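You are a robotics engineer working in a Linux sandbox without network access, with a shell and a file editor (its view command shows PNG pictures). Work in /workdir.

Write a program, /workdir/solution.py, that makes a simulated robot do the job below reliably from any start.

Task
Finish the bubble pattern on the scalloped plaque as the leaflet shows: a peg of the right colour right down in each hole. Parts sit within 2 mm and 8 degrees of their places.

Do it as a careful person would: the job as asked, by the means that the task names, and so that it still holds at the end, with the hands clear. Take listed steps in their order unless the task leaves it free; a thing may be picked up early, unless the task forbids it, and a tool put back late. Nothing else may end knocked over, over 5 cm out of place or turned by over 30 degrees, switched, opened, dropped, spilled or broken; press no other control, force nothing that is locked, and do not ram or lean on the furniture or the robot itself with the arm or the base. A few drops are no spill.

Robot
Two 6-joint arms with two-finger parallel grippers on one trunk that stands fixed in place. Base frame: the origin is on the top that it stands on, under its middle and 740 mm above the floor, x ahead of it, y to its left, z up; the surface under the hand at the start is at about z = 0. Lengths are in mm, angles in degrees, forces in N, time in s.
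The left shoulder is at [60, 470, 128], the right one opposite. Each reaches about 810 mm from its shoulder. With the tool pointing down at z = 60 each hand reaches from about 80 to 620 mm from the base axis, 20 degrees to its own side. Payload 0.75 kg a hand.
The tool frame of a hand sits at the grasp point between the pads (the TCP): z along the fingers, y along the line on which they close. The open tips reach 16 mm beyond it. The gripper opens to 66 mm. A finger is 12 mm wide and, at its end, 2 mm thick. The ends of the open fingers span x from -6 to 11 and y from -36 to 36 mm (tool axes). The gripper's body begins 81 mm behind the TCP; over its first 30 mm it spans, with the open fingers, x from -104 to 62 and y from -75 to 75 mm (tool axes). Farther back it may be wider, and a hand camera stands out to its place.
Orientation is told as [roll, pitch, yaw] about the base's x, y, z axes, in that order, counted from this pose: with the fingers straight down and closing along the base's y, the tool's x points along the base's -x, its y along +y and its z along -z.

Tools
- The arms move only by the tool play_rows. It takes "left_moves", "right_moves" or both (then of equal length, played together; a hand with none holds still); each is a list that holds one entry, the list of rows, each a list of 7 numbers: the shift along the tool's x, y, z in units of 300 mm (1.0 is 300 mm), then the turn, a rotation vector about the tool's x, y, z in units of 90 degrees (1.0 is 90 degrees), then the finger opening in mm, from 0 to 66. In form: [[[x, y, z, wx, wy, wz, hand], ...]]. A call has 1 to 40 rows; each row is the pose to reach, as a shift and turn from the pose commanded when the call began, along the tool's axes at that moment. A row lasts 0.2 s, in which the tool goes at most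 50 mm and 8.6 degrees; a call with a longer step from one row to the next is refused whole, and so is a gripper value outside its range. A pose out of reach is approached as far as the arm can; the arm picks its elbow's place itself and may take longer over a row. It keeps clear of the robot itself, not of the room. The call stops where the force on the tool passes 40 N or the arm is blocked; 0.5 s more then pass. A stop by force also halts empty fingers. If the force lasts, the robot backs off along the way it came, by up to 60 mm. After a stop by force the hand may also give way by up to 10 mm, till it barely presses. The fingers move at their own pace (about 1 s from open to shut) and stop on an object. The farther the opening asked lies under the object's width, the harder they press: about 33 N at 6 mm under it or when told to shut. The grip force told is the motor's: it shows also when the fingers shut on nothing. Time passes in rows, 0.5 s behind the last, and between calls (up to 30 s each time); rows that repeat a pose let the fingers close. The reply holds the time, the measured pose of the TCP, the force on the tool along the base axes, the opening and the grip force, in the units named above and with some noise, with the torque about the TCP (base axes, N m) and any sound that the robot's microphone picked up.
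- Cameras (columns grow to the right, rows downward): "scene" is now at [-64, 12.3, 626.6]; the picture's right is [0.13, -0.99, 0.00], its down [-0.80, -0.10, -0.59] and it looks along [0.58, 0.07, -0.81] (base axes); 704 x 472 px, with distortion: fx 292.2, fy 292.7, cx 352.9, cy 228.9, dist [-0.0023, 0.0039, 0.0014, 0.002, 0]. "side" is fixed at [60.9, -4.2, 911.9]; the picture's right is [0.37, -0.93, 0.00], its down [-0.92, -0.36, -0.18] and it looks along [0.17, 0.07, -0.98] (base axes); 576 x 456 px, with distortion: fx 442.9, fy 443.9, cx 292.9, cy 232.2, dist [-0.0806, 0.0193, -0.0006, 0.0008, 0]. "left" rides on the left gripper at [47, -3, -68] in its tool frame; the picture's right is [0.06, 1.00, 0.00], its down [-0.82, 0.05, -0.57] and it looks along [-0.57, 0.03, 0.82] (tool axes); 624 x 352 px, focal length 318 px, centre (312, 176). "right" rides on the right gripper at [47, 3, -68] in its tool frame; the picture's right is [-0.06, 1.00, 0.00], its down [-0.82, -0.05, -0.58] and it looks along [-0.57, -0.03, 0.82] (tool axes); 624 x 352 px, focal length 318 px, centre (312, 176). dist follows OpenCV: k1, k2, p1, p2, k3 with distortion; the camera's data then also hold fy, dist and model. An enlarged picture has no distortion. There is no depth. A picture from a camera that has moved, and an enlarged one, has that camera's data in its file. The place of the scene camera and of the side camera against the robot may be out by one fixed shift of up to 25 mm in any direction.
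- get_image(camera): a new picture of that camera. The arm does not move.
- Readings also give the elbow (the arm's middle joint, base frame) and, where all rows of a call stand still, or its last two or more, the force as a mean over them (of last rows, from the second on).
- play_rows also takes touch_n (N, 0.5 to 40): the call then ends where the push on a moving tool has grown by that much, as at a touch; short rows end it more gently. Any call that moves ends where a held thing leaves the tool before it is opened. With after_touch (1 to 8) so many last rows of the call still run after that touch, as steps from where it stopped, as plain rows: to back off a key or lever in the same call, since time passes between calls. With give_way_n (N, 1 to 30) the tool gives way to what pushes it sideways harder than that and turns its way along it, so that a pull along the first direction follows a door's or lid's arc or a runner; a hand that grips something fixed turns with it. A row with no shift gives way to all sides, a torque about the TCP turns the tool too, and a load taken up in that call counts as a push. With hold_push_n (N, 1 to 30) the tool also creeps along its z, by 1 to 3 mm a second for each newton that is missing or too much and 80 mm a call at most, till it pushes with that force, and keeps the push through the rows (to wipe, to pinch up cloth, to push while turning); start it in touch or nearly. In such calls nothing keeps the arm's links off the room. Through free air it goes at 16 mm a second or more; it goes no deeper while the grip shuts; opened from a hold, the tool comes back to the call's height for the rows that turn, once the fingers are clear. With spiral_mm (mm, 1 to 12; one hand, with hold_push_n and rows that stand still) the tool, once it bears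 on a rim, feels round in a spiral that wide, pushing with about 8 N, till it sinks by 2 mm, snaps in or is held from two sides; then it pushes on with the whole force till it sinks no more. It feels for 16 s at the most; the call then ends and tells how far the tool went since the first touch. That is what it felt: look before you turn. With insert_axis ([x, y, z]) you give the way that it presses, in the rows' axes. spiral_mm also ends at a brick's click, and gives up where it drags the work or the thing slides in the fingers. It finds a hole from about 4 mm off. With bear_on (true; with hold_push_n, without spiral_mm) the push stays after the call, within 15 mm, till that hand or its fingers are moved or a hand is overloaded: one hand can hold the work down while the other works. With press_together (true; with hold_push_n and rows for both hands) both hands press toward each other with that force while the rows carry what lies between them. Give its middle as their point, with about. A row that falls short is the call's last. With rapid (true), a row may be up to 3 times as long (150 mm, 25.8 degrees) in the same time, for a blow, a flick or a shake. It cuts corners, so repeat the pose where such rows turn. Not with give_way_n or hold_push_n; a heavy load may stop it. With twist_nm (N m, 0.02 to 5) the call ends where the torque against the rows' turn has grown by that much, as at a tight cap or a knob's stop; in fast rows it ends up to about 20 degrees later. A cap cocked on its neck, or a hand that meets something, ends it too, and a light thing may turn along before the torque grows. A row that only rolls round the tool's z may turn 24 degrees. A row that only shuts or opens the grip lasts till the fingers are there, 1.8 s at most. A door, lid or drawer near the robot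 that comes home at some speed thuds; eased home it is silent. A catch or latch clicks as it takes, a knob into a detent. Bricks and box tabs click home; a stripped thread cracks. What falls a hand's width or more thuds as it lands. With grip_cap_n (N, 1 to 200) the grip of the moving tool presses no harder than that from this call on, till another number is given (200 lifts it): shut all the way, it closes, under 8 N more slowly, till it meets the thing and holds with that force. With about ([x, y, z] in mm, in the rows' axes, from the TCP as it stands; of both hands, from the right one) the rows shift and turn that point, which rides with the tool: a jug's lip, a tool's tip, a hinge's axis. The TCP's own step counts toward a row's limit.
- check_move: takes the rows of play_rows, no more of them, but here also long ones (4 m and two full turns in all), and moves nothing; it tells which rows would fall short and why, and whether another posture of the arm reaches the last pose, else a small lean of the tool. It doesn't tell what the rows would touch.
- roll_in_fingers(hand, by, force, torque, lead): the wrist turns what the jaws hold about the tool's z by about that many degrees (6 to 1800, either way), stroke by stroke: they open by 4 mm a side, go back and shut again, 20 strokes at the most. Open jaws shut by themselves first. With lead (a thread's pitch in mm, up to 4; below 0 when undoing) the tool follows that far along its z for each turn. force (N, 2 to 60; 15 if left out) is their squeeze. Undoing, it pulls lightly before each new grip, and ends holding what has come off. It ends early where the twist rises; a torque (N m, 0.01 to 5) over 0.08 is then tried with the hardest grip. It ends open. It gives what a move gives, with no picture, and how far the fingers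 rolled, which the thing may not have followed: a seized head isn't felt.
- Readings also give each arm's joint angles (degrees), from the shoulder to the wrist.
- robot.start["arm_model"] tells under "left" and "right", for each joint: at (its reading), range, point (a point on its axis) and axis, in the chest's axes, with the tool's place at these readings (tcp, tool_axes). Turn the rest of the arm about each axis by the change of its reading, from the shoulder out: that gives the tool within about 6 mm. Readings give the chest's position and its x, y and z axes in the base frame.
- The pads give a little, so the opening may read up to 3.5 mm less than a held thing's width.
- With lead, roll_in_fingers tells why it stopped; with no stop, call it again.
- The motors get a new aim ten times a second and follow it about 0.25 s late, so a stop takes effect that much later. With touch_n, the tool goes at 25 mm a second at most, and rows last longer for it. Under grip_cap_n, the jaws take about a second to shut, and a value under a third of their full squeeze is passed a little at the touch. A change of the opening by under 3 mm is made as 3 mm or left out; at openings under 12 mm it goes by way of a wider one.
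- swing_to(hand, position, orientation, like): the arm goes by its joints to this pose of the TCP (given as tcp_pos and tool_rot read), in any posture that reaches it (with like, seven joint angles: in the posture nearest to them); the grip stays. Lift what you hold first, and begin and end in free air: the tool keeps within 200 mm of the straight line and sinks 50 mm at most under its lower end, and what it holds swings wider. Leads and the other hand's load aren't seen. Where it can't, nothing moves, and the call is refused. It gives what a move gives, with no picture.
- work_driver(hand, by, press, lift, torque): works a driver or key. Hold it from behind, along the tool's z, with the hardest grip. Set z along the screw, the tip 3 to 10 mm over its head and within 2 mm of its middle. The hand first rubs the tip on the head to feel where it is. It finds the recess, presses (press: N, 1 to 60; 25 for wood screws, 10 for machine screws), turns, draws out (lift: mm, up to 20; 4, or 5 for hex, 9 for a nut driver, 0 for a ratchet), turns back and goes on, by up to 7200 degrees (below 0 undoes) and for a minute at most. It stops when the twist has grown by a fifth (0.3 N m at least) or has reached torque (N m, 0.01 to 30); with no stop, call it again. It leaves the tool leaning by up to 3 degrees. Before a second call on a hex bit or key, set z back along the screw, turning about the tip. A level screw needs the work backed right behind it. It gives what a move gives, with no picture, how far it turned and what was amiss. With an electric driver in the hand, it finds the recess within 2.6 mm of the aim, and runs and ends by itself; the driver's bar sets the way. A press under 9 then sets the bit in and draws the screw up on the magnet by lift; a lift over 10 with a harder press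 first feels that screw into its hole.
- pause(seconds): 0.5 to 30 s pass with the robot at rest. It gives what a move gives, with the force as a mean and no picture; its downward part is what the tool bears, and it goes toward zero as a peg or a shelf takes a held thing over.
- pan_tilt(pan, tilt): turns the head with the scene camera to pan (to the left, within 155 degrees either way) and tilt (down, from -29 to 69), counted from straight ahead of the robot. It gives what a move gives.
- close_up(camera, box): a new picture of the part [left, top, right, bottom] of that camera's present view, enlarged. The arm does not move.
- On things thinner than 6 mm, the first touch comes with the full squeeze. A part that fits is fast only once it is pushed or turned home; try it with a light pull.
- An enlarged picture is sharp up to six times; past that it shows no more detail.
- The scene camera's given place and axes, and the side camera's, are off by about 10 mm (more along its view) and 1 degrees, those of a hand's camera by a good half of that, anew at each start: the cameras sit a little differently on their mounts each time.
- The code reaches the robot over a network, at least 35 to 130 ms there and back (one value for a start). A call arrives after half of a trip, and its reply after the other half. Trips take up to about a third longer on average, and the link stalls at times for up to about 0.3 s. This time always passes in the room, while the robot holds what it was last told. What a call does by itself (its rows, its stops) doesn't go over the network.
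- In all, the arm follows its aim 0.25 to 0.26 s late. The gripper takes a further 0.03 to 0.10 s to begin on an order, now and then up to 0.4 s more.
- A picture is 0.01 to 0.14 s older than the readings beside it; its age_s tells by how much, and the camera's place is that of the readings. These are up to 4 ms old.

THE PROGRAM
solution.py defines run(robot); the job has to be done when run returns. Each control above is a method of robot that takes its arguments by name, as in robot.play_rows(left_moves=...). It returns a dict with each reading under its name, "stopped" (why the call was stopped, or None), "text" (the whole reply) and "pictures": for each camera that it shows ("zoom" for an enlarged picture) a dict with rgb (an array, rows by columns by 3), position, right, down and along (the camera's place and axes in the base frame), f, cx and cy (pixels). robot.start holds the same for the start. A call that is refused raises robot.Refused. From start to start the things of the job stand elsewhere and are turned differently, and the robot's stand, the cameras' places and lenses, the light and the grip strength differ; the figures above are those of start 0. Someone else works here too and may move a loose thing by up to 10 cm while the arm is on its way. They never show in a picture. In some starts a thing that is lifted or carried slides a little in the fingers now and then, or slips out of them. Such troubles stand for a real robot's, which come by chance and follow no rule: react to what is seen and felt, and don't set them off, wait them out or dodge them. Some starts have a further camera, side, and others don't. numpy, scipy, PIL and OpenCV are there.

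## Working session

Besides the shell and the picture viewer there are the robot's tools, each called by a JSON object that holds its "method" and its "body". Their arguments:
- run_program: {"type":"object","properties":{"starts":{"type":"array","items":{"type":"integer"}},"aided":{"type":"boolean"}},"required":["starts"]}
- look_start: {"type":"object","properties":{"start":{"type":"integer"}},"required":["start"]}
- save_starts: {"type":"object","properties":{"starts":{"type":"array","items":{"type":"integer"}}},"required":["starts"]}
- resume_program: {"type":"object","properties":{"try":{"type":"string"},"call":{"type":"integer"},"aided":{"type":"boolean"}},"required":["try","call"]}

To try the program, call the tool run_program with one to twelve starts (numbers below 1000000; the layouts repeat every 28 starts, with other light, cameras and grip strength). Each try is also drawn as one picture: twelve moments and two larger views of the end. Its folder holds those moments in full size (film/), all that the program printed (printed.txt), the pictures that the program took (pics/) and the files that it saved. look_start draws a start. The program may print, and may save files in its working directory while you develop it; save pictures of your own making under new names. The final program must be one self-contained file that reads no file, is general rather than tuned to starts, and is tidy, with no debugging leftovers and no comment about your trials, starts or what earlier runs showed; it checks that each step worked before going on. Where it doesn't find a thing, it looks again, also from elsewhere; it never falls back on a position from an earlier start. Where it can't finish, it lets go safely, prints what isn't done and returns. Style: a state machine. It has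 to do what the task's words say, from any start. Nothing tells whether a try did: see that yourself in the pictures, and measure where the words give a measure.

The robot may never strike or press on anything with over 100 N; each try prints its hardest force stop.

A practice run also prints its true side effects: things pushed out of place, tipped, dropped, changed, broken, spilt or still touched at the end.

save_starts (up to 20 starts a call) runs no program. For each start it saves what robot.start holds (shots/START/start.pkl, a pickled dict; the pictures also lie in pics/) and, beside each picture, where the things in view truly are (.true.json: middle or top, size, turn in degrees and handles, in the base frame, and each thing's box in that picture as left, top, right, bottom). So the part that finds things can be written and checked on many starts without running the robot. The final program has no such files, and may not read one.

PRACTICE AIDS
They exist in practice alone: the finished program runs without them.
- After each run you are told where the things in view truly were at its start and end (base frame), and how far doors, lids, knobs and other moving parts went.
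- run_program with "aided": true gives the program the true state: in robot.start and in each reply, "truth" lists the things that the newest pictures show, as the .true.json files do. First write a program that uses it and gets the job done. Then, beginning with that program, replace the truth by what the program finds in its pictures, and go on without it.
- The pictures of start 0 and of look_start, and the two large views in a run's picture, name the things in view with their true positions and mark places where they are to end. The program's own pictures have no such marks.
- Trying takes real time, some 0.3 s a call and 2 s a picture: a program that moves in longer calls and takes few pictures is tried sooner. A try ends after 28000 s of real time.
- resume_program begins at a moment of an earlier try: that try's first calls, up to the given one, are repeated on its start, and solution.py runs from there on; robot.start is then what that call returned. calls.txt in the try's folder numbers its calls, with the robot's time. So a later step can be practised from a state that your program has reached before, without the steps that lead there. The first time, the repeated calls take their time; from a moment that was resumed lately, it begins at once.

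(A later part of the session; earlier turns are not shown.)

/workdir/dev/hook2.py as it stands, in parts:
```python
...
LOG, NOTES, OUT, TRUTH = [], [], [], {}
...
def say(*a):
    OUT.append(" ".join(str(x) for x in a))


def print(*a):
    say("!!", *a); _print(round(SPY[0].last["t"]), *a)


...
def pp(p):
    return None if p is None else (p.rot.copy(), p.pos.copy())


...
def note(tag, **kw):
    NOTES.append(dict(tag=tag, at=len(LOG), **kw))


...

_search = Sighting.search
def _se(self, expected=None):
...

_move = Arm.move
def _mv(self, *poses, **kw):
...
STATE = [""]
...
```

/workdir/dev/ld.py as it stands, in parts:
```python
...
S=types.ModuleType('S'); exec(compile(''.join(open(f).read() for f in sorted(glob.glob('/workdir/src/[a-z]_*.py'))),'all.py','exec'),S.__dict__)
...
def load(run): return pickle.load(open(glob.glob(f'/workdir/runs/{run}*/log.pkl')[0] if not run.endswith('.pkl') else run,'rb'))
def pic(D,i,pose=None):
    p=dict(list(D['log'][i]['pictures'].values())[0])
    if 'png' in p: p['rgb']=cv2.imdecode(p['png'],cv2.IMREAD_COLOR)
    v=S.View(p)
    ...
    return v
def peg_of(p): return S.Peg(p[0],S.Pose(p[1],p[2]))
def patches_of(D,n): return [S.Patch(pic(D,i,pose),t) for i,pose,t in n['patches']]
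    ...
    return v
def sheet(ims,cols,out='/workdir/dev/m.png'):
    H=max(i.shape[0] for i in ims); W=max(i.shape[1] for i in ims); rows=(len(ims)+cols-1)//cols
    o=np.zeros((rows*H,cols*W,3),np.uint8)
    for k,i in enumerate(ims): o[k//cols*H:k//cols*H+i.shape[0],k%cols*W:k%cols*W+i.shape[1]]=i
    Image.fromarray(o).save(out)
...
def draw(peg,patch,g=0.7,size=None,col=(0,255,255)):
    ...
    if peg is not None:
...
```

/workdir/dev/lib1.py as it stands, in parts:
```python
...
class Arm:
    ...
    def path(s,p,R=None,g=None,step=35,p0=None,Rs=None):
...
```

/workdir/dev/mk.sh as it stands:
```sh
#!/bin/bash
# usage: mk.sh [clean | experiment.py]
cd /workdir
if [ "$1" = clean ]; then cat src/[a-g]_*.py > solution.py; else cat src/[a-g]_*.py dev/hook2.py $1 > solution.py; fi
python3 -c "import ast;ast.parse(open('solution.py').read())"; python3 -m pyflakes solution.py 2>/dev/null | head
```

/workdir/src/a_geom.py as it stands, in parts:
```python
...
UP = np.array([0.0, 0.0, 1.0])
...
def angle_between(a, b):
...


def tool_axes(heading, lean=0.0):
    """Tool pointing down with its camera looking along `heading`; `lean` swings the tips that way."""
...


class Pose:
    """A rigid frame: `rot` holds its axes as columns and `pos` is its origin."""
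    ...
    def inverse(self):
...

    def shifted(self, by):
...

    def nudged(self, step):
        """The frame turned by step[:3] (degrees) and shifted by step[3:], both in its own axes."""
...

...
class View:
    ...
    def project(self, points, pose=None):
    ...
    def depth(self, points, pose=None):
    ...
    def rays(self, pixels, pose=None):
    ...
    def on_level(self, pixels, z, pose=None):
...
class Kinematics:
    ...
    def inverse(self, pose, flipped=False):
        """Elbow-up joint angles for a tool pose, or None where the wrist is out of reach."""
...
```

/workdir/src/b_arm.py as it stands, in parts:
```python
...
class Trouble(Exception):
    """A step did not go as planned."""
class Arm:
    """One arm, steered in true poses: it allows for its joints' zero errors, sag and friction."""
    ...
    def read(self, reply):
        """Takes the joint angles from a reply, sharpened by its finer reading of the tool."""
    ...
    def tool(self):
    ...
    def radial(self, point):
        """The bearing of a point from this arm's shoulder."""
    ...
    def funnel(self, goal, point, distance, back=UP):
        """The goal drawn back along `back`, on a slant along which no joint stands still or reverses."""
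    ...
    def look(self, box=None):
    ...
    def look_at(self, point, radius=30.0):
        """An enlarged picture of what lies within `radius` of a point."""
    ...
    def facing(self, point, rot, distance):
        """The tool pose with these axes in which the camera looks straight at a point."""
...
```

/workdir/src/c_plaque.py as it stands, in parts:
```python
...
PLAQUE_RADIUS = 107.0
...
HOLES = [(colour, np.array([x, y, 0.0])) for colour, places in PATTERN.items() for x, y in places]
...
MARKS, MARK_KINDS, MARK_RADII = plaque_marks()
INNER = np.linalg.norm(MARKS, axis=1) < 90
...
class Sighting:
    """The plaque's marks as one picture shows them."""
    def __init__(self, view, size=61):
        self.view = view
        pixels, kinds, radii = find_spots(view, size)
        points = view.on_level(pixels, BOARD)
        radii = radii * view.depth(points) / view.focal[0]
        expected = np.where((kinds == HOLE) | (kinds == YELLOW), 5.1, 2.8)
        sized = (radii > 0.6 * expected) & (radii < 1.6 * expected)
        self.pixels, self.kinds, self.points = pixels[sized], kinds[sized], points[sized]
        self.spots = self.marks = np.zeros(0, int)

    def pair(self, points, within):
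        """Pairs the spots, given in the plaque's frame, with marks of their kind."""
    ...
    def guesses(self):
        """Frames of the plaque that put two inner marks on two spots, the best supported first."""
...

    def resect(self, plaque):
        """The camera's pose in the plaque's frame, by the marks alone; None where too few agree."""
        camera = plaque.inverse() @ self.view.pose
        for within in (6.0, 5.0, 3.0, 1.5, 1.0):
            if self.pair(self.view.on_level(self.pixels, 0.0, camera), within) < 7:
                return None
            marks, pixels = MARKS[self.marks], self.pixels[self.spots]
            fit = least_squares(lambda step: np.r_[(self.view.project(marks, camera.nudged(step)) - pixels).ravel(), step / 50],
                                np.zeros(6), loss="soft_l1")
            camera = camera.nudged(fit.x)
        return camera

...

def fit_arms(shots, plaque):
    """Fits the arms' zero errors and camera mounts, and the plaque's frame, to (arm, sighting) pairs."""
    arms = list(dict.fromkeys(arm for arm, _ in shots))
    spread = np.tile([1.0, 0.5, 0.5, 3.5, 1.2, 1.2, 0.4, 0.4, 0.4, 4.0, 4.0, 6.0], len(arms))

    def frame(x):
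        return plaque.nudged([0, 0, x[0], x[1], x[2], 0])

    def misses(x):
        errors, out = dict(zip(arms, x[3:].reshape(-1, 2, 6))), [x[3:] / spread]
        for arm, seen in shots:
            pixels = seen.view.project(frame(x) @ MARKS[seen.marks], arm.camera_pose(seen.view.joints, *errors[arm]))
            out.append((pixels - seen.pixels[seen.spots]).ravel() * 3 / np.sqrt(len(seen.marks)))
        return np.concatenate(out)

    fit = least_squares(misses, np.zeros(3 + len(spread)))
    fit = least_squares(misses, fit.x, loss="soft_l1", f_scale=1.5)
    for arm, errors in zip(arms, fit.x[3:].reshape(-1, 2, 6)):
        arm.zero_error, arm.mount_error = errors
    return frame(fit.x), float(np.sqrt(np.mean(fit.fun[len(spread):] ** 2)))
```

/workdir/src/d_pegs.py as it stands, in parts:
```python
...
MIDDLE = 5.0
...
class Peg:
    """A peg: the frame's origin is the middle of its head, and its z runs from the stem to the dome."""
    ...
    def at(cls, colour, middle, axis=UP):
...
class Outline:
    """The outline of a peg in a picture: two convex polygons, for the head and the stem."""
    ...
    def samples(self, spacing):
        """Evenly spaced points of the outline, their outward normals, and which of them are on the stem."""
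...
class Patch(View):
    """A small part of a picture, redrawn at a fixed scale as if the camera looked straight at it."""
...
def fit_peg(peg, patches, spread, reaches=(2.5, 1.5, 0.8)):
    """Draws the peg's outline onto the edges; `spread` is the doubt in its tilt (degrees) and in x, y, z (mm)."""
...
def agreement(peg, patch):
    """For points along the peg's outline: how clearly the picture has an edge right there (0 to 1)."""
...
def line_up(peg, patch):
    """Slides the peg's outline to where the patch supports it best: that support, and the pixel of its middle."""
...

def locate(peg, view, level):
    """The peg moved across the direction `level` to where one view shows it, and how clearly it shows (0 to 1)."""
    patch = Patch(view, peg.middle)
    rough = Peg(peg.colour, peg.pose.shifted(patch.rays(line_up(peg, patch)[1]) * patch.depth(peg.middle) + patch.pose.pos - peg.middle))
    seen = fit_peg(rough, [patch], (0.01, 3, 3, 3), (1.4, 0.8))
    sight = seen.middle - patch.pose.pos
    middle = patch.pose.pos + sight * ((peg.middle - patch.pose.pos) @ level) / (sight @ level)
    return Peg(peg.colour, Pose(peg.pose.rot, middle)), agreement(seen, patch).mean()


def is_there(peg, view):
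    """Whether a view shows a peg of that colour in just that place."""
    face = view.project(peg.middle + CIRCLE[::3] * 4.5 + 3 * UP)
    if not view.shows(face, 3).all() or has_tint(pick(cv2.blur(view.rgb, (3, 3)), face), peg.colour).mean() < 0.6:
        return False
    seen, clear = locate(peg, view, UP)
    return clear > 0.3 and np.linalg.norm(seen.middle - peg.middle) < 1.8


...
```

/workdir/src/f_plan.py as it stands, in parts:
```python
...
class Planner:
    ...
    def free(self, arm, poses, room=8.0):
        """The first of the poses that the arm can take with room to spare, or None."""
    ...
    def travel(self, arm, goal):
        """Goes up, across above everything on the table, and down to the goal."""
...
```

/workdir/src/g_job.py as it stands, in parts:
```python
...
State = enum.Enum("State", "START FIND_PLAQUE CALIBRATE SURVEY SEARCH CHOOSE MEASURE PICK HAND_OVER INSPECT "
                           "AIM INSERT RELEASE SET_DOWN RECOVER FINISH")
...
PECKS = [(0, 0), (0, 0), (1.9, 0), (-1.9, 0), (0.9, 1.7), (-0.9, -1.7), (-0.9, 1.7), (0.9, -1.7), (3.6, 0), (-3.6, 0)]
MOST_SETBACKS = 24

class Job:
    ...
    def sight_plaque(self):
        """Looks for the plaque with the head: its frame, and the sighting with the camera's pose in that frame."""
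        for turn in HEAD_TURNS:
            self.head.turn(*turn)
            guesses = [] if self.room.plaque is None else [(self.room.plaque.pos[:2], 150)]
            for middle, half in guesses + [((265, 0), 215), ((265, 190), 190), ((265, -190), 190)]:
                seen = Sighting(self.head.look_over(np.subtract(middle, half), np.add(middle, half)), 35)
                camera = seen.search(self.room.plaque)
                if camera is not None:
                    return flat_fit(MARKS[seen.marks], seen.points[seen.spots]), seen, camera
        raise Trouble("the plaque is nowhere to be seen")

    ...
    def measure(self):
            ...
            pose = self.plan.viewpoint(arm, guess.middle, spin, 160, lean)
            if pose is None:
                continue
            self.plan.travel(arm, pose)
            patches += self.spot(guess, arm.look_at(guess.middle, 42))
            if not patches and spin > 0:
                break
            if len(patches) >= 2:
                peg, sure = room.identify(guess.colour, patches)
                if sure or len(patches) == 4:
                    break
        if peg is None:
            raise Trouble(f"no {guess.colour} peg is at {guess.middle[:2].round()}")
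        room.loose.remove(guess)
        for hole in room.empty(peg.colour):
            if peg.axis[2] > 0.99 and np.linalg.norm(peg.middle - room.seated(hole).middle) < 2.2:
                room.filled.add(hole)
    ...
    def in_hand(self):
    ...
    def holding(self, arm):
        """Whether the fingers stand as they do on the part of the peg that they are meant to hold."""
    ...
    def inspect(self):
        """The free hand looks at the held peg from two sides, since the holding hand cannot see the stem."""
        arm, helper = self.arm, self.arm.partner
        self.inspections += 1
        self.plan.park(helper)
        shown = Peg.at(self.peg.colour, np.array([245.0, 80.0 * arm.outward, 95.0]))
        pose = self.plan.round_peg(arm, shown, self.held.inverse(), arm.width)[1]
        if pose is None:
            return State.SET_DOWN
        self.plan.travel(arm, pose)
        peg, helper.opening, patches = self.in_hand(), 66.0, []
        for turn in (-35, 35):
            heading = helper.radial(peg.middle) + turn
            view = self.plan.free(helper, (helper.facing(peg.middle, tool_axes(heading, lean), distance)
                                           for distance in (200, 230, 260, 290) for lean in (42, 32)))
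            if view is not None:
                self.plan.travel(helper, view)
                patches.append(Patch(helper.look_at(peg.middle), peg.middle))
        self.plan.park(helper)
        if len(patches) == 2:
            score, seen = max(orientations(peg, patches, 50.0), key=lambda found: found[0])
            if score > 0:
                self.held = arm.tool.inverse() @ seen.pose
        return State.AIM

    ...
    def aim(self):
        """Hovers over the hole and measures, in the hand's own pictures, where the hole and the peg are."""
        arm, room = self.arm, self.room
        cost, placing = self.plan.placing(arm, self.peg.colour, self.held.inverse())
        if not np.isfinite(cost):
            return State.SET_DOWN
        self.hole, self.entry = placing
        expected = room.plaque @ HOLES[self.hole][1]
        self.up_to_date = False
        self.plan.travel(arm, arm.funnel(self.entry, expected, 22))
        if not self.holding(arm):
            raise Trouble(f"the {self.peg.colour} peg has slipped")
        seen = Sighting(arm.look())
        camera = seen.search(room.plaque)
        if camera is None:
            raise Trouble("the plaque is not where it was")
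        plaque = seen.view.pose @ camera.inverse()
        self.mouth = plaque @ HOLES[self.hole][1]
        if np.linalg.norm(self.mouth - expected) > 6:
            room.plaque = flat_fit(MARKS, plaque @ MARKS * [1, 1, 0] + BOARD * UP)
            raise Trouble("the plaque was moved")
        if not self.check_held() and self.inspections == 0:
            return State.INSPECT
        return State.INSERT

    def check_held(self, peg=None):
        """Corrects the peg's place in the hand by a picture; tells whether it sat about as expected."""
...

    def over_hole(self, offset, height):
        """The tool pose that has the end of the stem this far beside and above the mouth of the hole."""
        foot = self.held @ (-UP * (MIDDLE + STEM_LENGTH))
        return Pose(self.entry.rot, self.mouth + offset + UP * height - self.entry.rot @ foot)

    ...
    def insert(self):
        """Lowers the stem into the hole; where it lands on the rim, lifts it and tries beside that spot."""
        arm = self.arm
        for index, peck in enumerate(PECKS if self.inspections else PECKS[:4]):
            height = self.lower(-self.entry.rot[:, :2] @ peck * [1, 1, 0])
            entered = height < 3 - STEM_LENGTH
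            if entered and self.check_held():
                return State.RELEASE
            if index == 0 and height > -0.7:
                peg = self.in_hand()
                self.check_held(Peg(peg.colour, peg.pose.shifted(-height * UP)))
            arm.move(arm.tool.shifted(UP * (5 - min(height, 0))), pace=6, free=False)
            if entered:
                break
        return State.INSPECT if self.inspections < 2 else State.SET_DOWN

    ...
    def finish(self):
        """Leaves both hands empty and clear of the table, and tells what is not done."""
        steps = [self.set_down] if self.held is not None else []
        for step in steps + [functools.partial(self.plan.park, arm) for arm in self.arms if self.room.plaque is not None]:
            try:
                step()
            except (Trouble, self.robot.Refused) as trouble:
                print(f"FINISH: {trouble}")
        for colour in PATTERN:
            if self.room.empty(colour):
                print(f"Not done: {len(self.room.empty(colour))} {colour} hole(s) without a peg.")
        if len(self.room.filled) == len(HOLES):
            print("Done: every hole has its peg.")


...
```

```bash
cd /workdir && cat > dev/p1.py <<'EOF'
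import sys; sys.path.insert(0,'/workdir/dev')
from ld import *
D=load(sys.argv[1]); ims=[]
for k in map(int,sys.argv[2:]):
    n=D['notes'][k]; v=pic(D,*n['view']); s=S.Sighting(v); im=v.rgb.copy()
    pl=S.Pose(*n['expected'])
    for p,kd in zip(s.pixels,s.kinds): cv2.putText(im,'HTPY'[kd],(int(p[0])+6,int(p[1])),0,0.45,(255,0,0),1)
    for p in v.project(pl@S.MARKS): cv2.circle(im,(int(p[0]),int(p[1])),2,(0,255,0),-1)
    cam=s.resect(pl); print(k,len(s.pixels),cam is not None,len(s.marks),S.INNER[s.marks].sum())
    ims.append(cv2.resize(im,None,fx=1.5,fy=1.5))
sheet(ims,1 if len(ims)<3 else 2)
EOF
python3 dev/p1.py 020_start0 21 23; sed -n 110,215p runs/020_start0/trace.txt | grep -v "filled\|plaque [0-9]* 6\|RECOVER\|SURVEY" | cut -c1-200 | head -70
```

```text
21 17 True 13 2
23 18 True 14 3
AIM call 201 t 304 left held [ 4.6  0.  13.4] [ -0.1  -0.  -57.3] hole 2
   plaque 47 14 spots None
!! AIM: the plaque is not where it was
AIM call 213 t 316 left held [ 4.6  0.  13.4] [ -0.1  -0.  -57.3] hole 1
   plaque 50 14 spots None
!! AIM: the plaque is not where it was
AIM call 225 t 333 left held [ 4.6  0.  13.4] [ -0.1  -0.  -57.3] hole 1
   plaque 53 14 spots None
!! AIM: the plaque is not where it was
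AIM call 237 t 349 left held [ 4.6  0.  13.4] [ -0.1  -0.  -57.3] hole 1
   plaque 56 13 spots None
!! AIM: the plaque is not where it was
AIM call 249 t 365 left held [ 4.6  0.  13.4] [ -0.1  -0.  -57.3] hole 1
   plaque 59 13 spots None
!! AIM: the plaque is not where it was
AIM call 261 t 381 left held [ 4.6  0.  13.4] [ -0.1  -0.  -57.3] hole 1
   plaque 62 14 spots None
!! AIM: the plaque is not where it was
AIM call 273 t 398 left held [ 4.6  0.  13.4] [ -0.1  -0.  -57.3] hole 1
   plaque 65 14 spots None
!! AIM: the plaque is not where it was
AIM call 285 t 414 left held [ 4.6  0.  13.4] [ -0.1  -0.  -57.3] hole 1
   plaque 68 15 spots None
!! AIM: the plaque is not where it was
   plaque 69 59 spots (59, 22, array([311.8,  69.1,  15. ]), 0.0)
AIM call 297 t 430 left held [ 4.6  0.  13.4] [ -0.1  -0.  -57.3] hole 1
   plaque 71 14 spots None
!! AIM: the plaque is not where it was
   plaque 72 59 spots (59, 22, array([311.8,  69.1,  15. ]), 0.0)
AIM call 309 t 447 left held [ 4.6  0.  13.4] [ -0.1  -0.  -57.3] hole 1
   plaque 74 13 spots None
!! AIM: the plaque is not where it was
AIM call 321 t 463 left held [ 4.6  0.  13.4] [ -0.1  -0.  -57.3] hole 1
   plaque 77 13 spots None
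!! AIM: the plaque is not where it was
AIM call 333 t 479 left held [ 4.6  0.  13.4] [ -0.1  -0.  -57.3] hole 1
   plaque 80 14 spots None
!! AIM: the plaque is not where it was
AIM call 345 t 495 left held [ 4.6  0.  13.4] [ -0.1  -0.  -57.3] hole 1
   plaque 83 13 spots None
!! AIM: the plaque is not where it was
AIM call 357 t 511 left held [ 4.6  0.  13.4] [ -0.1  -0.  -57.3] hole 1
   STOP 357 stopped in row 9 (left hand): the held thing left the tool; the commanded pose is now the measured one
!! AIM: the left arm was stopped on its way
FINISH call 358 t 516 left held [ 4.6  0.  13.4] [ -0.1  -0.  -57.3] hole 1
SET_DOWN call 358 t 516 left held [ 4.6  0.  13.4] [ -0.1  -0.  -57.3] hole 1
!! FINISH: the blue peg was put down
!! Not done: 2 blue hole(s) without a peg.
!! Not done: 4 red hole(s) without a peg.
!! Not done: 3 green hole(s) without a peg.
!! Not done: 3 pink hole(s) without a peg.
```

View /workdir/dev/m.png

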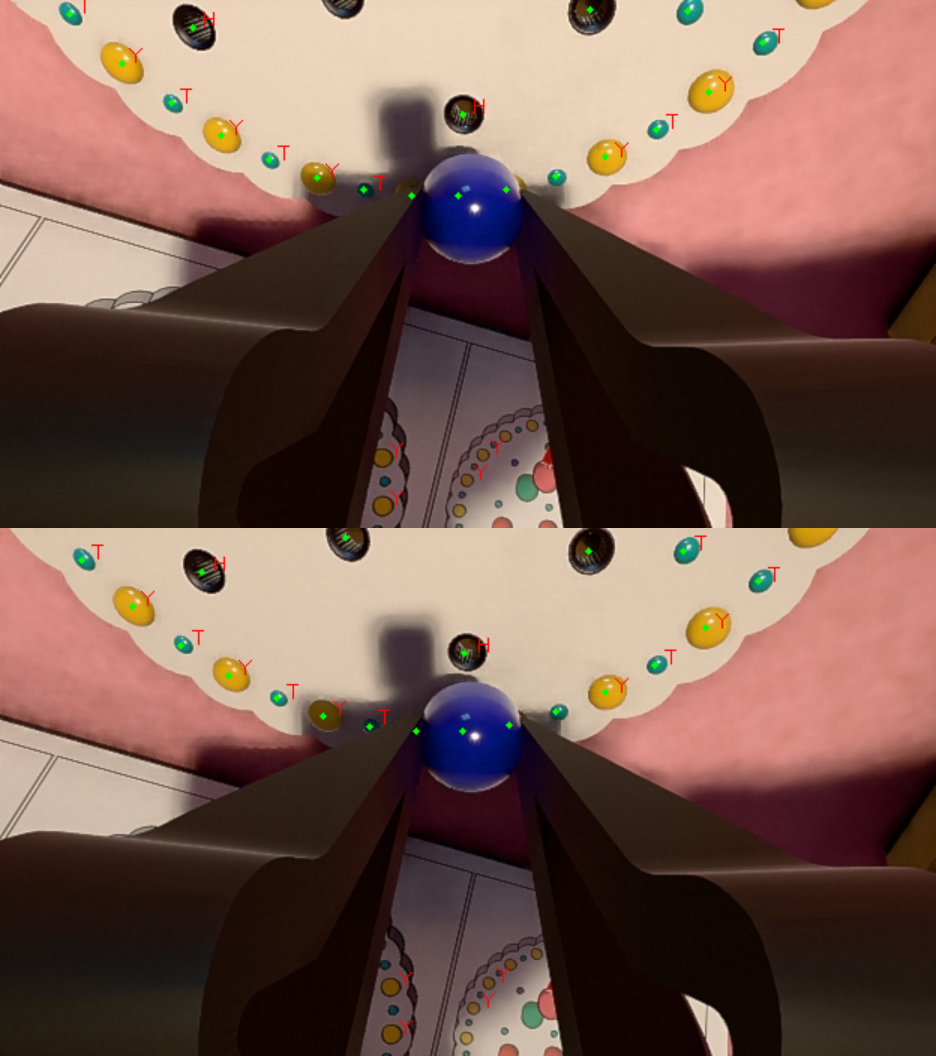

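```bash
cd /workdir && cat > dev/p2.py <<'EOF'
import sys; sys.path.insert(0,'/workdir/dev')
from ld import *
D=load(sys.argv[1]); ims=[]
for k in map(int,sys.argv[2:]):
    n=D['notes'][k]
    if n['tag']=='locate':
        v=pic(D,*n['view']); p=peg_of(n['peg']); P=S.Patch(v,p.middle)
        a=draw(peg_of(n['seen']),P); 
        for q in S.Outline(p,P).samples(9)[0]: cv2.circle(a,(int(q[0])-40,int(q[1])-40),1,(255,0,255),-1)
        cv2.putText(a,str(k),(3,15),0,0.5,(255,255,255),1); ims.append(a)
    else:
        p=peg_of(n['peg']) if n['tag']=='identify' and n['peg'] else (peg_of(max(n['found'],key=lambda f:f[0])[1]) if n['tag']=='orient' else None)
        for P in patches_of(D,n):
            a=draw(p,P); cv2.putText(a,str(k),(3,15),0,0.5,(255,255,255),1); ims.append(a)
sheet(ims,min(len(ims),5))
EOF
python3 dev/p2.py 020_start13 89 91 92 95 96 97 85 86 88 93; grep -A34 "PICK call 331" runs/020_start13/trace.txt | cut -c1-200;  grep -A12 "INSPECT call 281" runs/020_start13/trace.txt | cut -c1-200
```

```text
PICK call 331 t 643 right
   locate 89 shift [-0.1 -0.3  0. ] clear 0.68 
     move 333 z 34.1 miss [-0.1  0.1  0. ] F [-3.8 -6.7  0.4] w 31.2
     move 334 z 21.9 miss [0.2 0.  0.2] F [-2.  -6.5  0.1] w 31.2
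     move 336 z 35.0 miss [ 0.   1.4 -0.2] F [-1.3 -0.6 -6.3] w 17.5
AIM call 337 t 653 right held [ 3.3  0.  14.2] [-21.5   0.2 -53.1] hole 8
   plaque 90 7 spots (7, 2, array([361.8,  71.3,  14.7]), 0.6)
   locate 91 shift [ 1.2  1.6 -0. ] clear 0.75 [true [358.0, 122.0, 50.0] tilt 6]
INSERT call 340 t 658 right held [ 1.5 -0.2 15.1] [-21.5   0.2 -53.1] hole 9
     move 340 z 39.0 miss [-1.4 -1.  -2.6] F [ -8.9 -18.4  -0.9] w 17.5
     move 341 z 32.5 miss [-0.5 -1.1 -0.5] F [ -9.3 -18.9  -1.3] w 17.5
     move 342 z 27.0 miss [ 0.2 -0.2  0.4] F [-3.4 -8.   1.3] w 17.5
     move 343 z 24.5 miss [ 0.5 -0.2  2.6] F [-3.2 -4.7  2.8] w 17.5
     move 344 z 35.0 miss [0.2 0.  1.6] F [-0.7  0.4 -4.7] w 17.5
     move 345 z 39.0 miss [ 0.1 -0.4  1.4] F [ 8.6 19.4 -1. ] w 17.5
     move 346 z 32.5 miss [-0.6 -0.7 -0.6] F [ -8.1 -18.3  -0.9] w 17.5
     move 347 z 27.0 miss [ 1.4 -0.4  2. ] F [-0.2 -2.8  3.3] w 17.5
     move 348 z 24.5 miss [ 1.2 -0.1  1.6] F [1.7 5.6 3.8] w 17.5
     move 349 z 22.0 miss [ 1.3 -0.3  1.4] F [1.7 6.2 3.9] w 17.5
     move 350 z 19.7 miss [ 1.4 -0.4  1.2] F [2.7 6.7 5. ] w 17.5
   locate 92 shift [-2.3 -3.2  0. ] clear 0.61 [true [356.0, 124.0, 19.0] tilt 1]
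     move 352 z 35.0 miss [ 1.7 -1.   5.5] F [ 2.3  3.9 -3.3] w 17.5
INSPECT call 353 t 674 right held [ 5.1  0.2 13.7] [-21.5   0.2 -53.1] hole 9
   orient 93 49:tilt 1@50 z95 20:tilt 33@-33 z94 20:tilt 25@-100 z95
AIM call 359 t 701 right held [ 4.9  0.1 14.1] [-22.4  -0.  -52.7] hole 9
   plaque 94 8 spots (8, 4, array([361.5,  70.7,  14.6]), 0.4)
   locate 95 shift [0.3 0.6 0. ] clear 0.76 [true [360.0, 122.0, 47.0] tilt 6]
INSERT call 362 t 706 right held [ 4.3  0.1 14.4] [-22.4  -0.  -52.7] hole 9
     move 362 z 39.3 miss [-0.5 -0.8 -0.5] F [ -9.3 -17.7  -1.8] w 17.5
     move 363 z 32.7 miss [-0.   0.2 -1.5] F [ -9.1 -17.6  -1.5] w 17.5
     move 364 z 27.1 miss [0.5 0.2 2.6] F [ -8.  -17.5   3.9] w 17.5
   locate 96 shift [-0.4 -0.6  0. ] clear 0.71 [true [357.0, 124.0, 27.0] tilt 2]
     move 366 z 35.2 miss [0.3 0.3 3.1] F [ 1.   0.1 -4.9] w 17.5
     move 367 z 38.9 miss [-0.4 -0.7  1.3] F [ 9.7 20.  -1. ] w 17.5
     move 368 z 32.3 miss [-0.4 -0.5  0.3] F [ -8.9 -16.6  -0.6] w 17.5
INSPECT call 281 t 539 right held [ 2.4  0.  14.4] [ 33.1   0.8 -46.8] hole 4
AIM call 286 t 566 right held [ 2.4  0.  14.4] [ 33.1   0.8 -46.8] hole 4
   plaque 78 21 spots (21, 7, array([361.7,  71.3,  15.2]), 0.2)
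   locate 79 shift [ 0.  -0.3  0. ] clear 0.75 [true [355.0, 18.0, 50.0] tilt 7]
INSERT call 289 t 572 right held [ 2.2 -0.2 14.3] [ 33.1   0.8 -46.8] hole 7
     move 289 z 36.4 miss [-0.1 -0.9  0.9] F [-6.8 -7.3  1.4] w 17.5
     move 290 z 29.9 miss [-0.1 -0.1 -1.2] F [-12.4 -14.1   0.7] w 17.5
     move 291 z 24.4 miss [-0.4 -0.2 -3.2] F [5.  2.9 3.2] w 17.5
     move 292 z 21.9 miss [-0.7 -0.1 -2.4] F [ 7.5  8.9 -0.1] w 17.5
     move 293 z 19.4 miss [-0.1 -0.2  0.5] F [14.7 14.7 -0.2] w 17.5
     move 294 z 17.1 miss [-0.  -0.3  1. ] F [-12.2 -14.3   2.7] w 17.5
   locate 80 shift [ 0.4  0.  -0. ] clear 0.79 [true [350.0, 22.0, 19.0] tilt 2]
RELEASE call 296 t 579 right held [ 2.   0.  14.1] [ 33.1   0.8 -46.8] hole 7
```

View /workdir/dev/m.png

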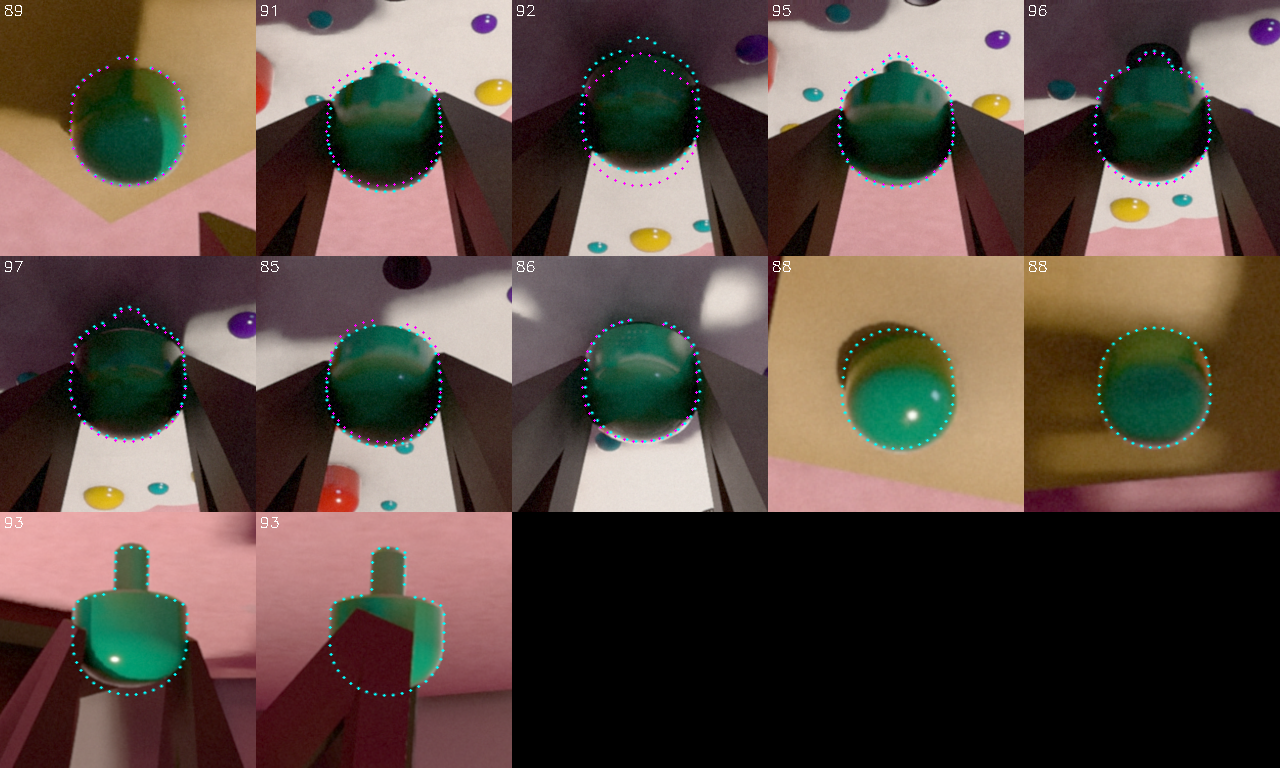

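```bash
cd /workdir && cat > dev/ed.py <<'EOF'
def sub(f,a,b,c=1):
    f='/workdir/src/'+f; s=open(f).read(); assert s.count(a)>=1,(f,a); open(f,'w').write(s.replace(a,b) if c==0 else s.replace(a,b,c))
def between(f,a,b,new):
    f='/workdir/src/'+f; s=open(f).read(); i=s.index(a); j=s.index(b,i) if b else len(s); open(f,'w').write(s[:i]+new+s[j:])
EOF
python3 - <<'EOF'
import sys; sys.path.insert(0,'/workdir/dev')
from ed import *
between('c_plaque.py','    def resect(self','\n\ndef fit_arms','''    def resect(self, plaque, least=7, doubt=50.0):
        """The camera's pose in the plaque's frame, by the marks; None where fewer than `least` of them agree."""
        start, step = plaque.inverse() @ self.view.pose, np.zeros(6)
        for within in (6.0, 5.0, 3.0, 1.5, 1.0):
            if self.pair(self.view.on_level(self.pixels, 0.0, start.nudged(step)), within) < least:
                return None
            marks, pixels = MARKS[self.marks], self.pixels[self.spots]
            step = least_squares(lambda x: np.r_[(self.view.project(marks, start.nudged(x)) - pixels).ravel(), x / doubt],
                                 step, loss="soft_l1").x
        return start.nudged(step)

    def confirm(self, plaque, least=7, doubt=50.0):
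        """The camera's pose in the plaque's frame if the plaque lies about as expected, else None."""
        camera = self.resect(plaque, least, doubt)
        if camera is None:
            return None
        radii = np.linalg.norm(self.view.on_level(self.pixels, 0.0, camera), axis=1)
        inner = INNER[self.marks].sum()
        agreed = len(self.marks) >= 0.7 * (radii < PLAQUE_RADIUS).sum() and inner >= max(1, 0.5 * (radii < 86).sum())
        return camera if agreed else None

    def search(self):
        """The camera's pose in the plaque's frame, wherever the plaque lies, or None."""
        best, most = None, 0
        for plaque in self.guesses():
            camera = self.resect(plaque)
            if camera is not None and INNER[self.marks].sum() >= 4 and len(self.marks) + INNER[self.marks].sum() > most:
                best, most = camera, len(self.marks) + INNER[self.marks].sum()
        if most < 15:
            return None
        self.pair(self.view.on_level(self.pixels, 0.0, best), 1.0)
        return best
''')
sub('g_job.py','''                camera = seen.search(self.room.plaque)
''','''                camera = (self.room.plaque and seen.confirm(self.room.plaque, 20)) or seen.search()
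''')
between('g_job.py','        self.plan.travel(arm, arm.funnel(self.entry, expected, 22))','    def over_hole','''        for height in (22, 60):
            self.plan.travel(arm, arm.funnel(self.entry, expected, 22).shifted(UP * (height - 22)))
            if not self.holding(arm):
                raise Trouble(f"the {self.peg.colour} peg has slipped")
            seen = Sighting(arm.look())
            camera = seen.confirm(room.plaque, 4, HAND_DOUBT)
            if camera is not None:
                break
        else:
            raise Trouble("the plaque is not where it was")
        self.mouth = seen.view.pose @ (camera.inverse() @ HOLES[self.hole][1])
        if self.find_held(self.in_hand()) > 2.0 and self.inspections == 0:
            return State.INSPECT
        return State.INSERT

    def find_held(self, peg, level=None):
        """Corrects the peg's place in the hand by a picture; returns how far from `peg` it was found."""
        seen, clear = locate(peg, self.arm.look_at(peg.middle, 22), level)
        if clear < 0.25:
            return np.inf
        self.held = self.arm.tool.inverse() @ seen.pose
        return np.linalg.norm(seen.middle - peg.middle)

''')
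sub('g_job.py','''            if entered and self.check_held():
                return State.RELEASE
            if index == 0 and height > -0.7:
                peg = self.in_hand()
                self.check_held(Peg(peg.colour, peg.pose.shifted(-height * UP)))
''','''            if entered and self.find_held(Peg.at(self.peg.colour, self.mouth + UP * (MIDDLE + 1.5))) < 3.0:
                return State.RELEASE
            if index == 0 and height > -0.7:
                self.find_held(Peg(self.peg.colour, self.in_hand().pose.shifted(-height * UP)), UP)
''')
sub('g_job.py','MOST_SETBACKS = 24','HAND_DOUBT = np.array([1.0, 1.0, 1.0, 4.0, 4.0, 3.0])\nMOST_SETBACKS = 24')
between('d_pegs.py','def locate(','def is_there','''def locate(peg, view, level=None):
    """The peg moved across `level`, or else across the view, to where it shows; and how clearly it does (0 to 1)."""
    patch = Patch(view, peg.middle)
    rough = patch.pose.pos + patch.rays(line_up(peg, patch)[1]) * patch.depth(peg.middle)
    seen = fit_peg(Peg(peg.colour, Pose(peg.pose.rot, rough)), [patch], (0.01, 3, 3, 3), (1.4, 0.8))
    sight = seen.middle - patch.pose.pos
    level = sight if level is None else level
    middle = patch.pose.pos + sight * ((peg.middle - patch.pose.pos) @ level) / (sight @ level)
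    return Peg(peg.colour, Pose(peg.pose.rot, middle)), agreement(seen, patch).mean()


''')
sub('g_job.py','''        for turn in (-35, 35):
            heading = helper.radial(peg.middle) + turn
            view = self.plan.free(helper, (helper.facing(peg.middle, tool_axes(heading, lean), distance)
                                           for distance in (200, 230, 260, 290) for lean in (42, 32)))
''','''        for turns in ((-35, -20, -50), (35, 20, 50)):
            view = self.plan.free(helper, (helper.facing(peg.middle, tool_axes(helper.radial(peg.middle) + turn, lean), distance)
                                           for distance in (200, 230, 260, 290, 330) for turn in turns for lean in (42, 32, 52)))
''')
sub('g_job.py','steps = [self.set_down] if self.held is not None else []','steps = [self.set_down] if self.held is not None and self.holding(self.arm) else []')
s=open('/workdir/dev/hook2.py').read()
s=s.replace('def locate(peg, view, level):','def locate(peg, view, level=None):')
i=s.index('_search = Sighting.search'); j=s.index('_move = Arm.move')
s=s[:i]+'''def _sight(name):
    f = getattr(Sighting, name)
    def g(self, *a):
        camera = f(self, *a)
        note("plaque", view=(self.view.index, pp(self.view.pose)), expected=pp(a[0] if a else None), camera=pp(camera), state=STATE[0])
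        if STATE[0] != "calibrate" or camera is None: say("   plaque", len(NOTES) - 1, name, len(self.pixels), "spots", None if camera is None else (len(self.marks), int(INNER[self.marks].sum()), (self.view.pose @ camera.inverse()).pos, round(angle_between((self.view.pose @ camera.inverse()).rot[:, 2], UP), 1)))
        return camera
    setattr(Sighting, name, g)
_sight("search"); _sight("confirm")

'''+s[j:]
open('/workdir/dev/hook2.py','w').write(s)
EOF
cat > dev/p3.py <<'EOF'
import sys; sys.path.insert(0,'/workdir/dev')
from ld import *
for run in sys.argv[1:]:
    D=load(run); out=[]
    for k,n in enumerate(D['notes']):
        if n['tag']=='plaque' and n['state']=='aim':
            v=pic(D,*n['view']); s=S.Sighting(v); pl=S.Pose(*n['expected']); cam=s.confirm(pl,4,S.HAND_DOUBT)
            if cam is None: out.append(f'{k}:NONE'); continue
            # point under the fingers
            p=v.on_level(np.array([312.,80.]),15); loc=pl.inverse()@p
            a=v.pose@(cam.inverse()@loc)-p; b=None if n['camera'] is None else v.pose@(S.Pose(*n['camera']).inverse()@loc)-p
            r=np.linalg.norm(v.on_level(s.pixels,0,cam),axis=1)
            out.append(f"{k}:{len(s.marks)}/{(r<107).sum()} {a.round(1)} d{-1 if b is None else np.linalg.norm(a-b):.1f}")
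    print(run,*out[:18],sep='\n  ')
EOF
python3 dev/p3.py 019 020_start13 020_start0; dev/mk.sh
```

```text
019
  21:20/20 [-0.4 -0.4 -0.9] d0.1
  27:12/12 [-0.8 -0.6 -0.7] d0.1
  33:14/14 [-0.2  0.5 -0.1] d0.0
  38:14/14 [0.2 0.5 0.1] d0.0
  43:15/15 [-0.7  0.6 -0.2] d0.0
  48:16/16 [ 0.  -0.8 -0.4] d0.1
  52:16/16 [-0.1 -0.6 -0.5] d0.1
  58:16/16 [-0.4 -0.3 -0.6] d0.0
  63:20/20 [-0.3 -0.1 -0.2] d0.0
  68:19/19 [-0.1  0.1 -0.1] d0.0
  73:12/12 [-0.7 -0.3  0. ] d0.0
  78:15/15 [-0.2 -0.4 -0.2] d0.0
  83:17/17 [-0.4  0.3  0.1] d0.0
  89:8/8 [-0.8 -0.   0.6] d0.1
020_start13
  21:10/10 [-0.3  0.1 -0.4] d0.0
  27:11/11 [-0.1  0.1 -0.3] d0.0
  34:18/18 [ 0.  -0.4 -0.2] d0.0
  40:14/14 [ 0.1 -0.1 -0.4] d0.0
  56:14/14 [-0.1 -0.  -0.3] d0.1
  62:18/18 [-0.1 -0.1 -0.4] d0.0
  68:11/11 [-0.1 -0.1 -0.2] d0.0
  78:21/21 [-0.2 -0.1  0.1] d0.0
  84:9/9 [ 0.  -0.2  0.3] d0.0
  90:7/7 [-0.2 -0.1  0.3] d0.0
  94:8/8 [-0.5 -0.7  0. ] d0.0
  101:16/16 [ 0.  -0.5 -0.2] d0.0
  107:22/22 [-0.3 -0.5  0.2] d0.0
  113:10/10 [-0.4 -0.5  0. ] d0.0
020_start0
  21:13/13 [-0.2  0.2  0.1] d-1.0
  23:14/14 [-0.4  0.4 -0.1] d-1.0
  25:14/14 [-0.4  0.5 -0.1] d-1.0
  27:14/14 [-0.4  0.5  0.1] d-1.0
  29:13/13 [-0.4  0.5  0.1] d-1.0
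  31:14/14 [-0.5  0.5  0.1] d-1.0
  33:13/13 [-0.5  0.3  0.2] d-1.0
  35:14/14 [-0.3  0.5 -0.1] d-1.0
  37:14/14 [-0.4  0.3  0.1] d-1.0
  39:12/12 [-0.2  0.4  0.1] d-1.0
  41:12/12 [-0.2  0.6  0.1] d0.0
  47:9/9 [-0.  -0.  -0.3] d-1.0
  50:9/9 [-0.1  0.4 -0.3] d-1.0
  53:9/9 [ 0.2  0.1 -0.2] d-1.0
  56:8/8 [-0.1  0.1 -0.3] d-1.0
  59:9/9 [-0.   0.1 -0.1] d-1.0
  62:9/9 [-0.   0.3 -0.2] d-1.0
  65:9/9 [ 0.1  0.1 -0.2] d-1.0
```

{"method": "run_program", "body": {"starts": [0,21,27,12], "aided": true}}

```text
start 0: the program ran to its end; ended at 845 s after 465 calls; force stops 0; side effects: none; picture: runs/021_start0/film.png
truly, at the start (base frame, mm): scalloped plaque middle [313.0, 67.0, 9.0], turned -82.0 degrees; blue bubble peg middle [236.0, 277.0, 20.0], turned -70.0 degrees; blue bubble peg middle [97.0, -141.0, 12.0], turned -123.0 degrees; blue bubble peg middle [334.0, 264.0, 20.0], turned -70.0 degrees; red bubble peg middle [277.0, 292.0, 19.0], turned -70.0 degrees; red bubble peg middle [314.0, -119.0, 19.0], turned -78.0 degrees; red bubble peg middle [375.0, 278.0, 19.0], turned -70.0 degrees; red bubble peg middle [280.0, -173.0, 19.0], turned -78.0 degrees; green bubble peg middle [292.0, 249.0, 20.0], turned -70.0 degrees; green bubble peg middle [228.0, -137.0, 20.0], turned -78.0 degrees; green bubble peg middle [357.0, -110.0, 20.0], turned -78.0 degrees; pink bubble peg middle [360.0, 322.0, 21.0], turned -70.0 degrees; pink bubble peg middle [253.0, -57.0, 13.0], turned -62.0 degrees; pink bubble peg middle [318.0, 307.0, 21.0], turned -70.0 degrees; yellow bubble peg middle [323.0, -164.0, 20.0], turned -78.0 degrees; drop holder middle [297.0, -146.0, 9.0], turned -78.0 degrees
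truly, at the end (base frame, mm): scalloped plaque middle [310.0, 62.0, 9.0], turned -80.0 degrees; blue bubble peg middle [374.0, 98.0, 17.0], turned -3.0 degrees; blue bubble peg middle [378.0, 30.0, 17.0], turned 162.0 degrees; blue bubble peg middle [359.0, 63.0, 17.0], turned -85.0 degrees; red bubble peg middle [324.0, 82.0, 16.0], turned -92.0 degrees; red bubble peg middle [325.0, 44.0, 16.0], turned -84.0 degrees; red bubble peg middle [342.0, 117.0, 16.0], turned -81.0 degrees; red bubble peg middle [345.0, 10.0, 16.0], turned -65.0 degrees; green bubble peg middle [297.0, 113.0, 17.0], turned -93.0 degrees; green bubble peg middle [300.0, 10.0, 17.0], turned -80.0 degrees; green bubble peg middle [286.0, 61.0, 17.0], turned 57.0 degrees; pink bubble peg middle [258.0, 11.0, 18.0], turned -155.0 degrees; pink bubble peg middle [253.0, 104.0, 18.0], turned -115.0 degrees; pink bubble peg middle [248.0, 57.0, 18.0], turned -104.0 degrees; drop holder middle [305.0, 278.0, 9.0], turned -70.0 degrees; yellow bubble peg middle [250.0, 235.0, 20.0], turned -70.0 degrees
723 INSPECT: the right arm was stopped on its way
842 Done: every hole has its peg.
pecks 15 inspect 3 cpu 46 pics 153

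start 21: the program ran to its end; ended at 981 s after 514 calls; force stops 0; side effects: none; picture: runs/021_start21/film.png
truly, at the start (base frame, mm): scalloped plaque middle [234.0, 64.0, 9.0], turned -83.0 degrees; blue bubble peg middle [266.0, 311.0, 20.0], turned -103.0 degrees; blue bubble peg middle [86.0, -273.0, 12.0], turned -103.0 degrees; blue bubble peg middle [342.0, 246.0, 20.0], turned -103.0 degrees; red bubble peg middle [309.0, 301.0, 19.0], turned -103.0 degrees; red bubble peg middle [139.0, -142.0, 19.0], turned -67.0 degrees; red bubble peg middle [384.0, 236.0, 19.0], turned -103.0 degrees; red bubble peg middle [117.0, -201.0, 19.0], turned -67.0 degrees; green bubble peg middle [299.0, 257.0, 20.0], turned -103.0 degrees; green bubble peg middle [58.0, -177.0, 20.0], turned -67.0 degrees; green bubble peg middle [179.0, -124.0, 20.0], turned -67.0 degrees; pink bubble peg middle [395.0, 281.0, 21.0], turned -103.0 degrees; pink bubble peg middle [98.0, -159.0, 21.0], turned -67.0 degrees; pink bubble peg middle [352.0, 291.0, 21.0], turned -103.0 degrees; plaque leaflet middle [488.0, -38.0, 133.0], turned -90.0 degrees; drop holder middle [325.0, 274.0, 9.0], turned -103.0 degrees
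truly, at the end (base frame, mm): scalloped plaque middle [234.0, 64.0, 9.0], turned -83.0 degrees; blue bubble peg middle [282.0, 63.0, 17.0], turned -120.0 degrees; blue bubble peg middle [300.0, 28.0, 17.0], turned -143.0 degrees; blue bubble peg middle [300.0, 97.0, 17.0], turned -60.0 degrees; red bubble peg middle [249.0, 85.0, 16.0], turned -126.0 degrees; red bubble peg middle [247.0, 45.0, 16.0], turned -65.0 degrees; red bubble peg middle [269.0, 117.0, 16.0], turned -161.0 degrees; red bubble peg middle [265.0, 11.0, 16.0], turned -83.0 degrees; green bubble peg middle [224.0, 116.0, 17.0], turned -119.0 degrees; green bubble peg middle [221.0, 14.0, 17.0], turned -90.0 degrees; green bubble peg middle [210.0, 65.0, 17.0], turned -70.0 degrees; pink bubble peg middle [172.0, 64.0, 18.0], turned -153.0 degrees; pink bubble peg middle [179.0, 17.0, 18.0], turned -86.0 degrees; pink bubble peg middle [180.0, 111.0, 18.0], turned -133.0 degrees; drop holder middle [325.0, 274.0, 9.0], turned -103.0 degrees; yellow bubble peg middle [255.0, 266.0, 20.0], turned -103.0 degrees
978 Not done: 1 blue hole(s) without a peg.
pecks 13 inspect 1 cpu 68 pics 203

start 27: the program ran to its end; ended at 729 s after 403 calls; force stops 0; side effects: none; picture: runs/021_start27/film.png
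truly, at the start (base frame, mm): scalloped plaque middle [225.0, -40.0, 9.0], turned -92.0 degrees; blue bubble peg middle [133.0, 235.0, 20.0], turned -114.0 degrees; blue bubble peg middle [98.0, -210.0, 12.0], turned -18.0 degrees; blue bubble peg middle [196.0, 157.0, 20.0], turned -114.0 degrees; red bubble peg middle [174.0, 217.0, 19.0], turned -114.0 degrees; red bubble peg middle [262.0, -222.0, 19.0], turned -90.0 degrees; red bubble peg middle [236.0, 140.0, 19.0], turned -114.0 degrees; red bubble peg middle [218.0, -268.0, 19.0], turned -90.0 degrees; green bubble peg middle [155.0, 175.0, 20.0], turned -114.0 degrees; green bubble peg middle [174.0, -222.0, 20.0], turned -90.0 degrees; green bubble peg middle [352.0, -239.0, 11.0], turned 96.0 degrees; pink bubble peg middle [254.0, 182.0, 21.0], turned -114.0 degrees; pink bubble peg middle [292.0, -185.0, 13.0], turned -82.0 degrees; pink bubble peg middle [214.0, 200.0, 21.0], turned -114.0 degrees; plaque leaflet middle [471.0, 54.0, 133.0], turned -85.0 degrees; yellow bubble peg middle [262.0, -268.0, 20.0], turned -90.0 degrees
truly, at the end (base frame, mm): scalloped plaque middle [225.0, -40.0, 9.0], turned -92.0 degrees; blue bubble peg middle [272.0, -48.0, 17.0], turned -120.0 degrees; blue bubble peg middle [284.0, -85.0, 17.0], turned 34.0 degrees; blue bubble peg middle [295.0, -17.0, 17.0], turned -41.0 degrees; red bubble peg middle [267.0, 8.0, 16.0], turned -119.0 degrees; red bubble peg middle [235.0, -60.0, 16.0], turned -73.0 degrees; red bubble peg middle [242.0, -23.0, 16.0], turned -131.0 degrees; red bubble peg middle [248.0, -97.0, 16.0], turned -74.0 degrees; green bubble peg middle [221.0, 13.0, 17.0], turned -117.0 degrees; green bubble peg middle [204.0, -88.0, 17.0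], turned -94.0 degrees; green bubble peg middle [201.0, -36.0, 17.0], turned -138.0 degrees; pink bubble peg middle [163.0, -31.0, 18.0], turned -124.0 degrees; pink bubble peg middle [164.0, -79.0, 18.0], turned -105.0 degrees; pink bubble peg middle [177.0, 13.0, 18.0], turned -120.0 degrees; yellow bubble peg middle [262.0, -268.0, 20.0], turned -90.0 degrees; drop holder middle [240.0, -245.0, 9.0], turned -90.0 degrees
727 Done: every hole has its peg.
pecks 13 inspect 1 cpu 44 pics 135

start 12: the program ran to its end; ended at 724 s after 401 calls; force stops 0; side effects: none; picture: runs/021_start12/film.png
truly, at the start (base frame, mm): scalloped plaque middle [217.0, -51.0, 9.0], turned -88.0 degrees; blue bubble peg middle [86.0, 210.0, 20.0], turned -85.0 degrees; blue bubble peg middle [-6.0, -337.0, 12.0], turned 133.0 degrees; blue bubble peg middle [177.0, 173.0, 20.0], turned -85.0 degrees; red bubble peg middle [129.0, 214.0, 19.0], turned -85.0 degrees; red bubble peg middle [229.0, -209.0, 19.0], turned -94.0 degrees; red bubble peg middle [221.0, 177.0, 19.0], turned -85.0 degrees; red bubble peg middle [182.0, -252.0, 19.0], turned -94.0 degrees; green bubble peg middle [77.0, -15.0, 12.0], turned -143.0 degrees; green bubble peg middle [141.0, -204.0, 20.0], turned -94.0 degrees; green bubble peg middle [273.0, -212.0, 20.0], turned -94.0 degrees; pink bubble peg middle [217.0, 222.0, 21.0], turned -85.0 degrees; pink bubble peg middle [185.0, -206.0, 21.0], turned -94.0 degrees; pink bubble peg middle [173.0, 218.0, 21.0], turned -85.0 degrees; plaque leaflet middle [456.0, -15.0, 133.0], turned -91.0 degrees; yellow bubble peg middle [226.0, -255.0, 20.0], turned -94.0 degrees
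truly, at the end (base frame, mm): scalloped plaque middle [217.0, -51.0, 9.0], turned -88.0 degrees; blue bubble peg middle [264.0, -56.0, 17.0], turned -84.0 degrees; blue bubble peg middle [279.0, -92.0, 17.0], turned 111.0 degrees; blue bubble peg middle [285.0, -24.0, 17.0], turned -23.0 degrees; red bubble peg middle [233.0, -32.0, 16.0], turned -81.0 degrees; red bubble peg middle [229.0, -70.0, 16.0], turned -83.0 degrees; red bubble peg middle [255.0, -1.0, 16.0], turned -81.0 degrees; red bubble peg middle [244.0, -106.0, 16.0], turned -86.0 degrees; green bubble peg middle [210.0, 2.0, 17.0], turned 178.0 degrees; green bubble peg middle [200.0, -101.0, 17.0], turned -97.0 degrees; green bubble peg middle [193.0, -48.0, 17.0], turned -65.0 degrees; pink bubble peg middle [154.0, -47.0, 18.0], turned -103.0 degrees; pink bubble peg middle [158.0, -93.0, 18.0], turned -104.0 degrees; pink bubble peg middle [166.0, -1.0, 18.0], turned -84.0 degrees; yellow bubble peg middle [224.0, -254.0, 20.0], turned -93.0 degrees; drop holder middle [203.0, -230.0, 9.0], turned -93.0 degrees
223 AIM: the right arm was stopped on its way
480 MEASURE: the right arm was stopped on its way
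721 Done: every hole has its peg.
pecks 13 inspect 0 cpu 37 pics 143
```

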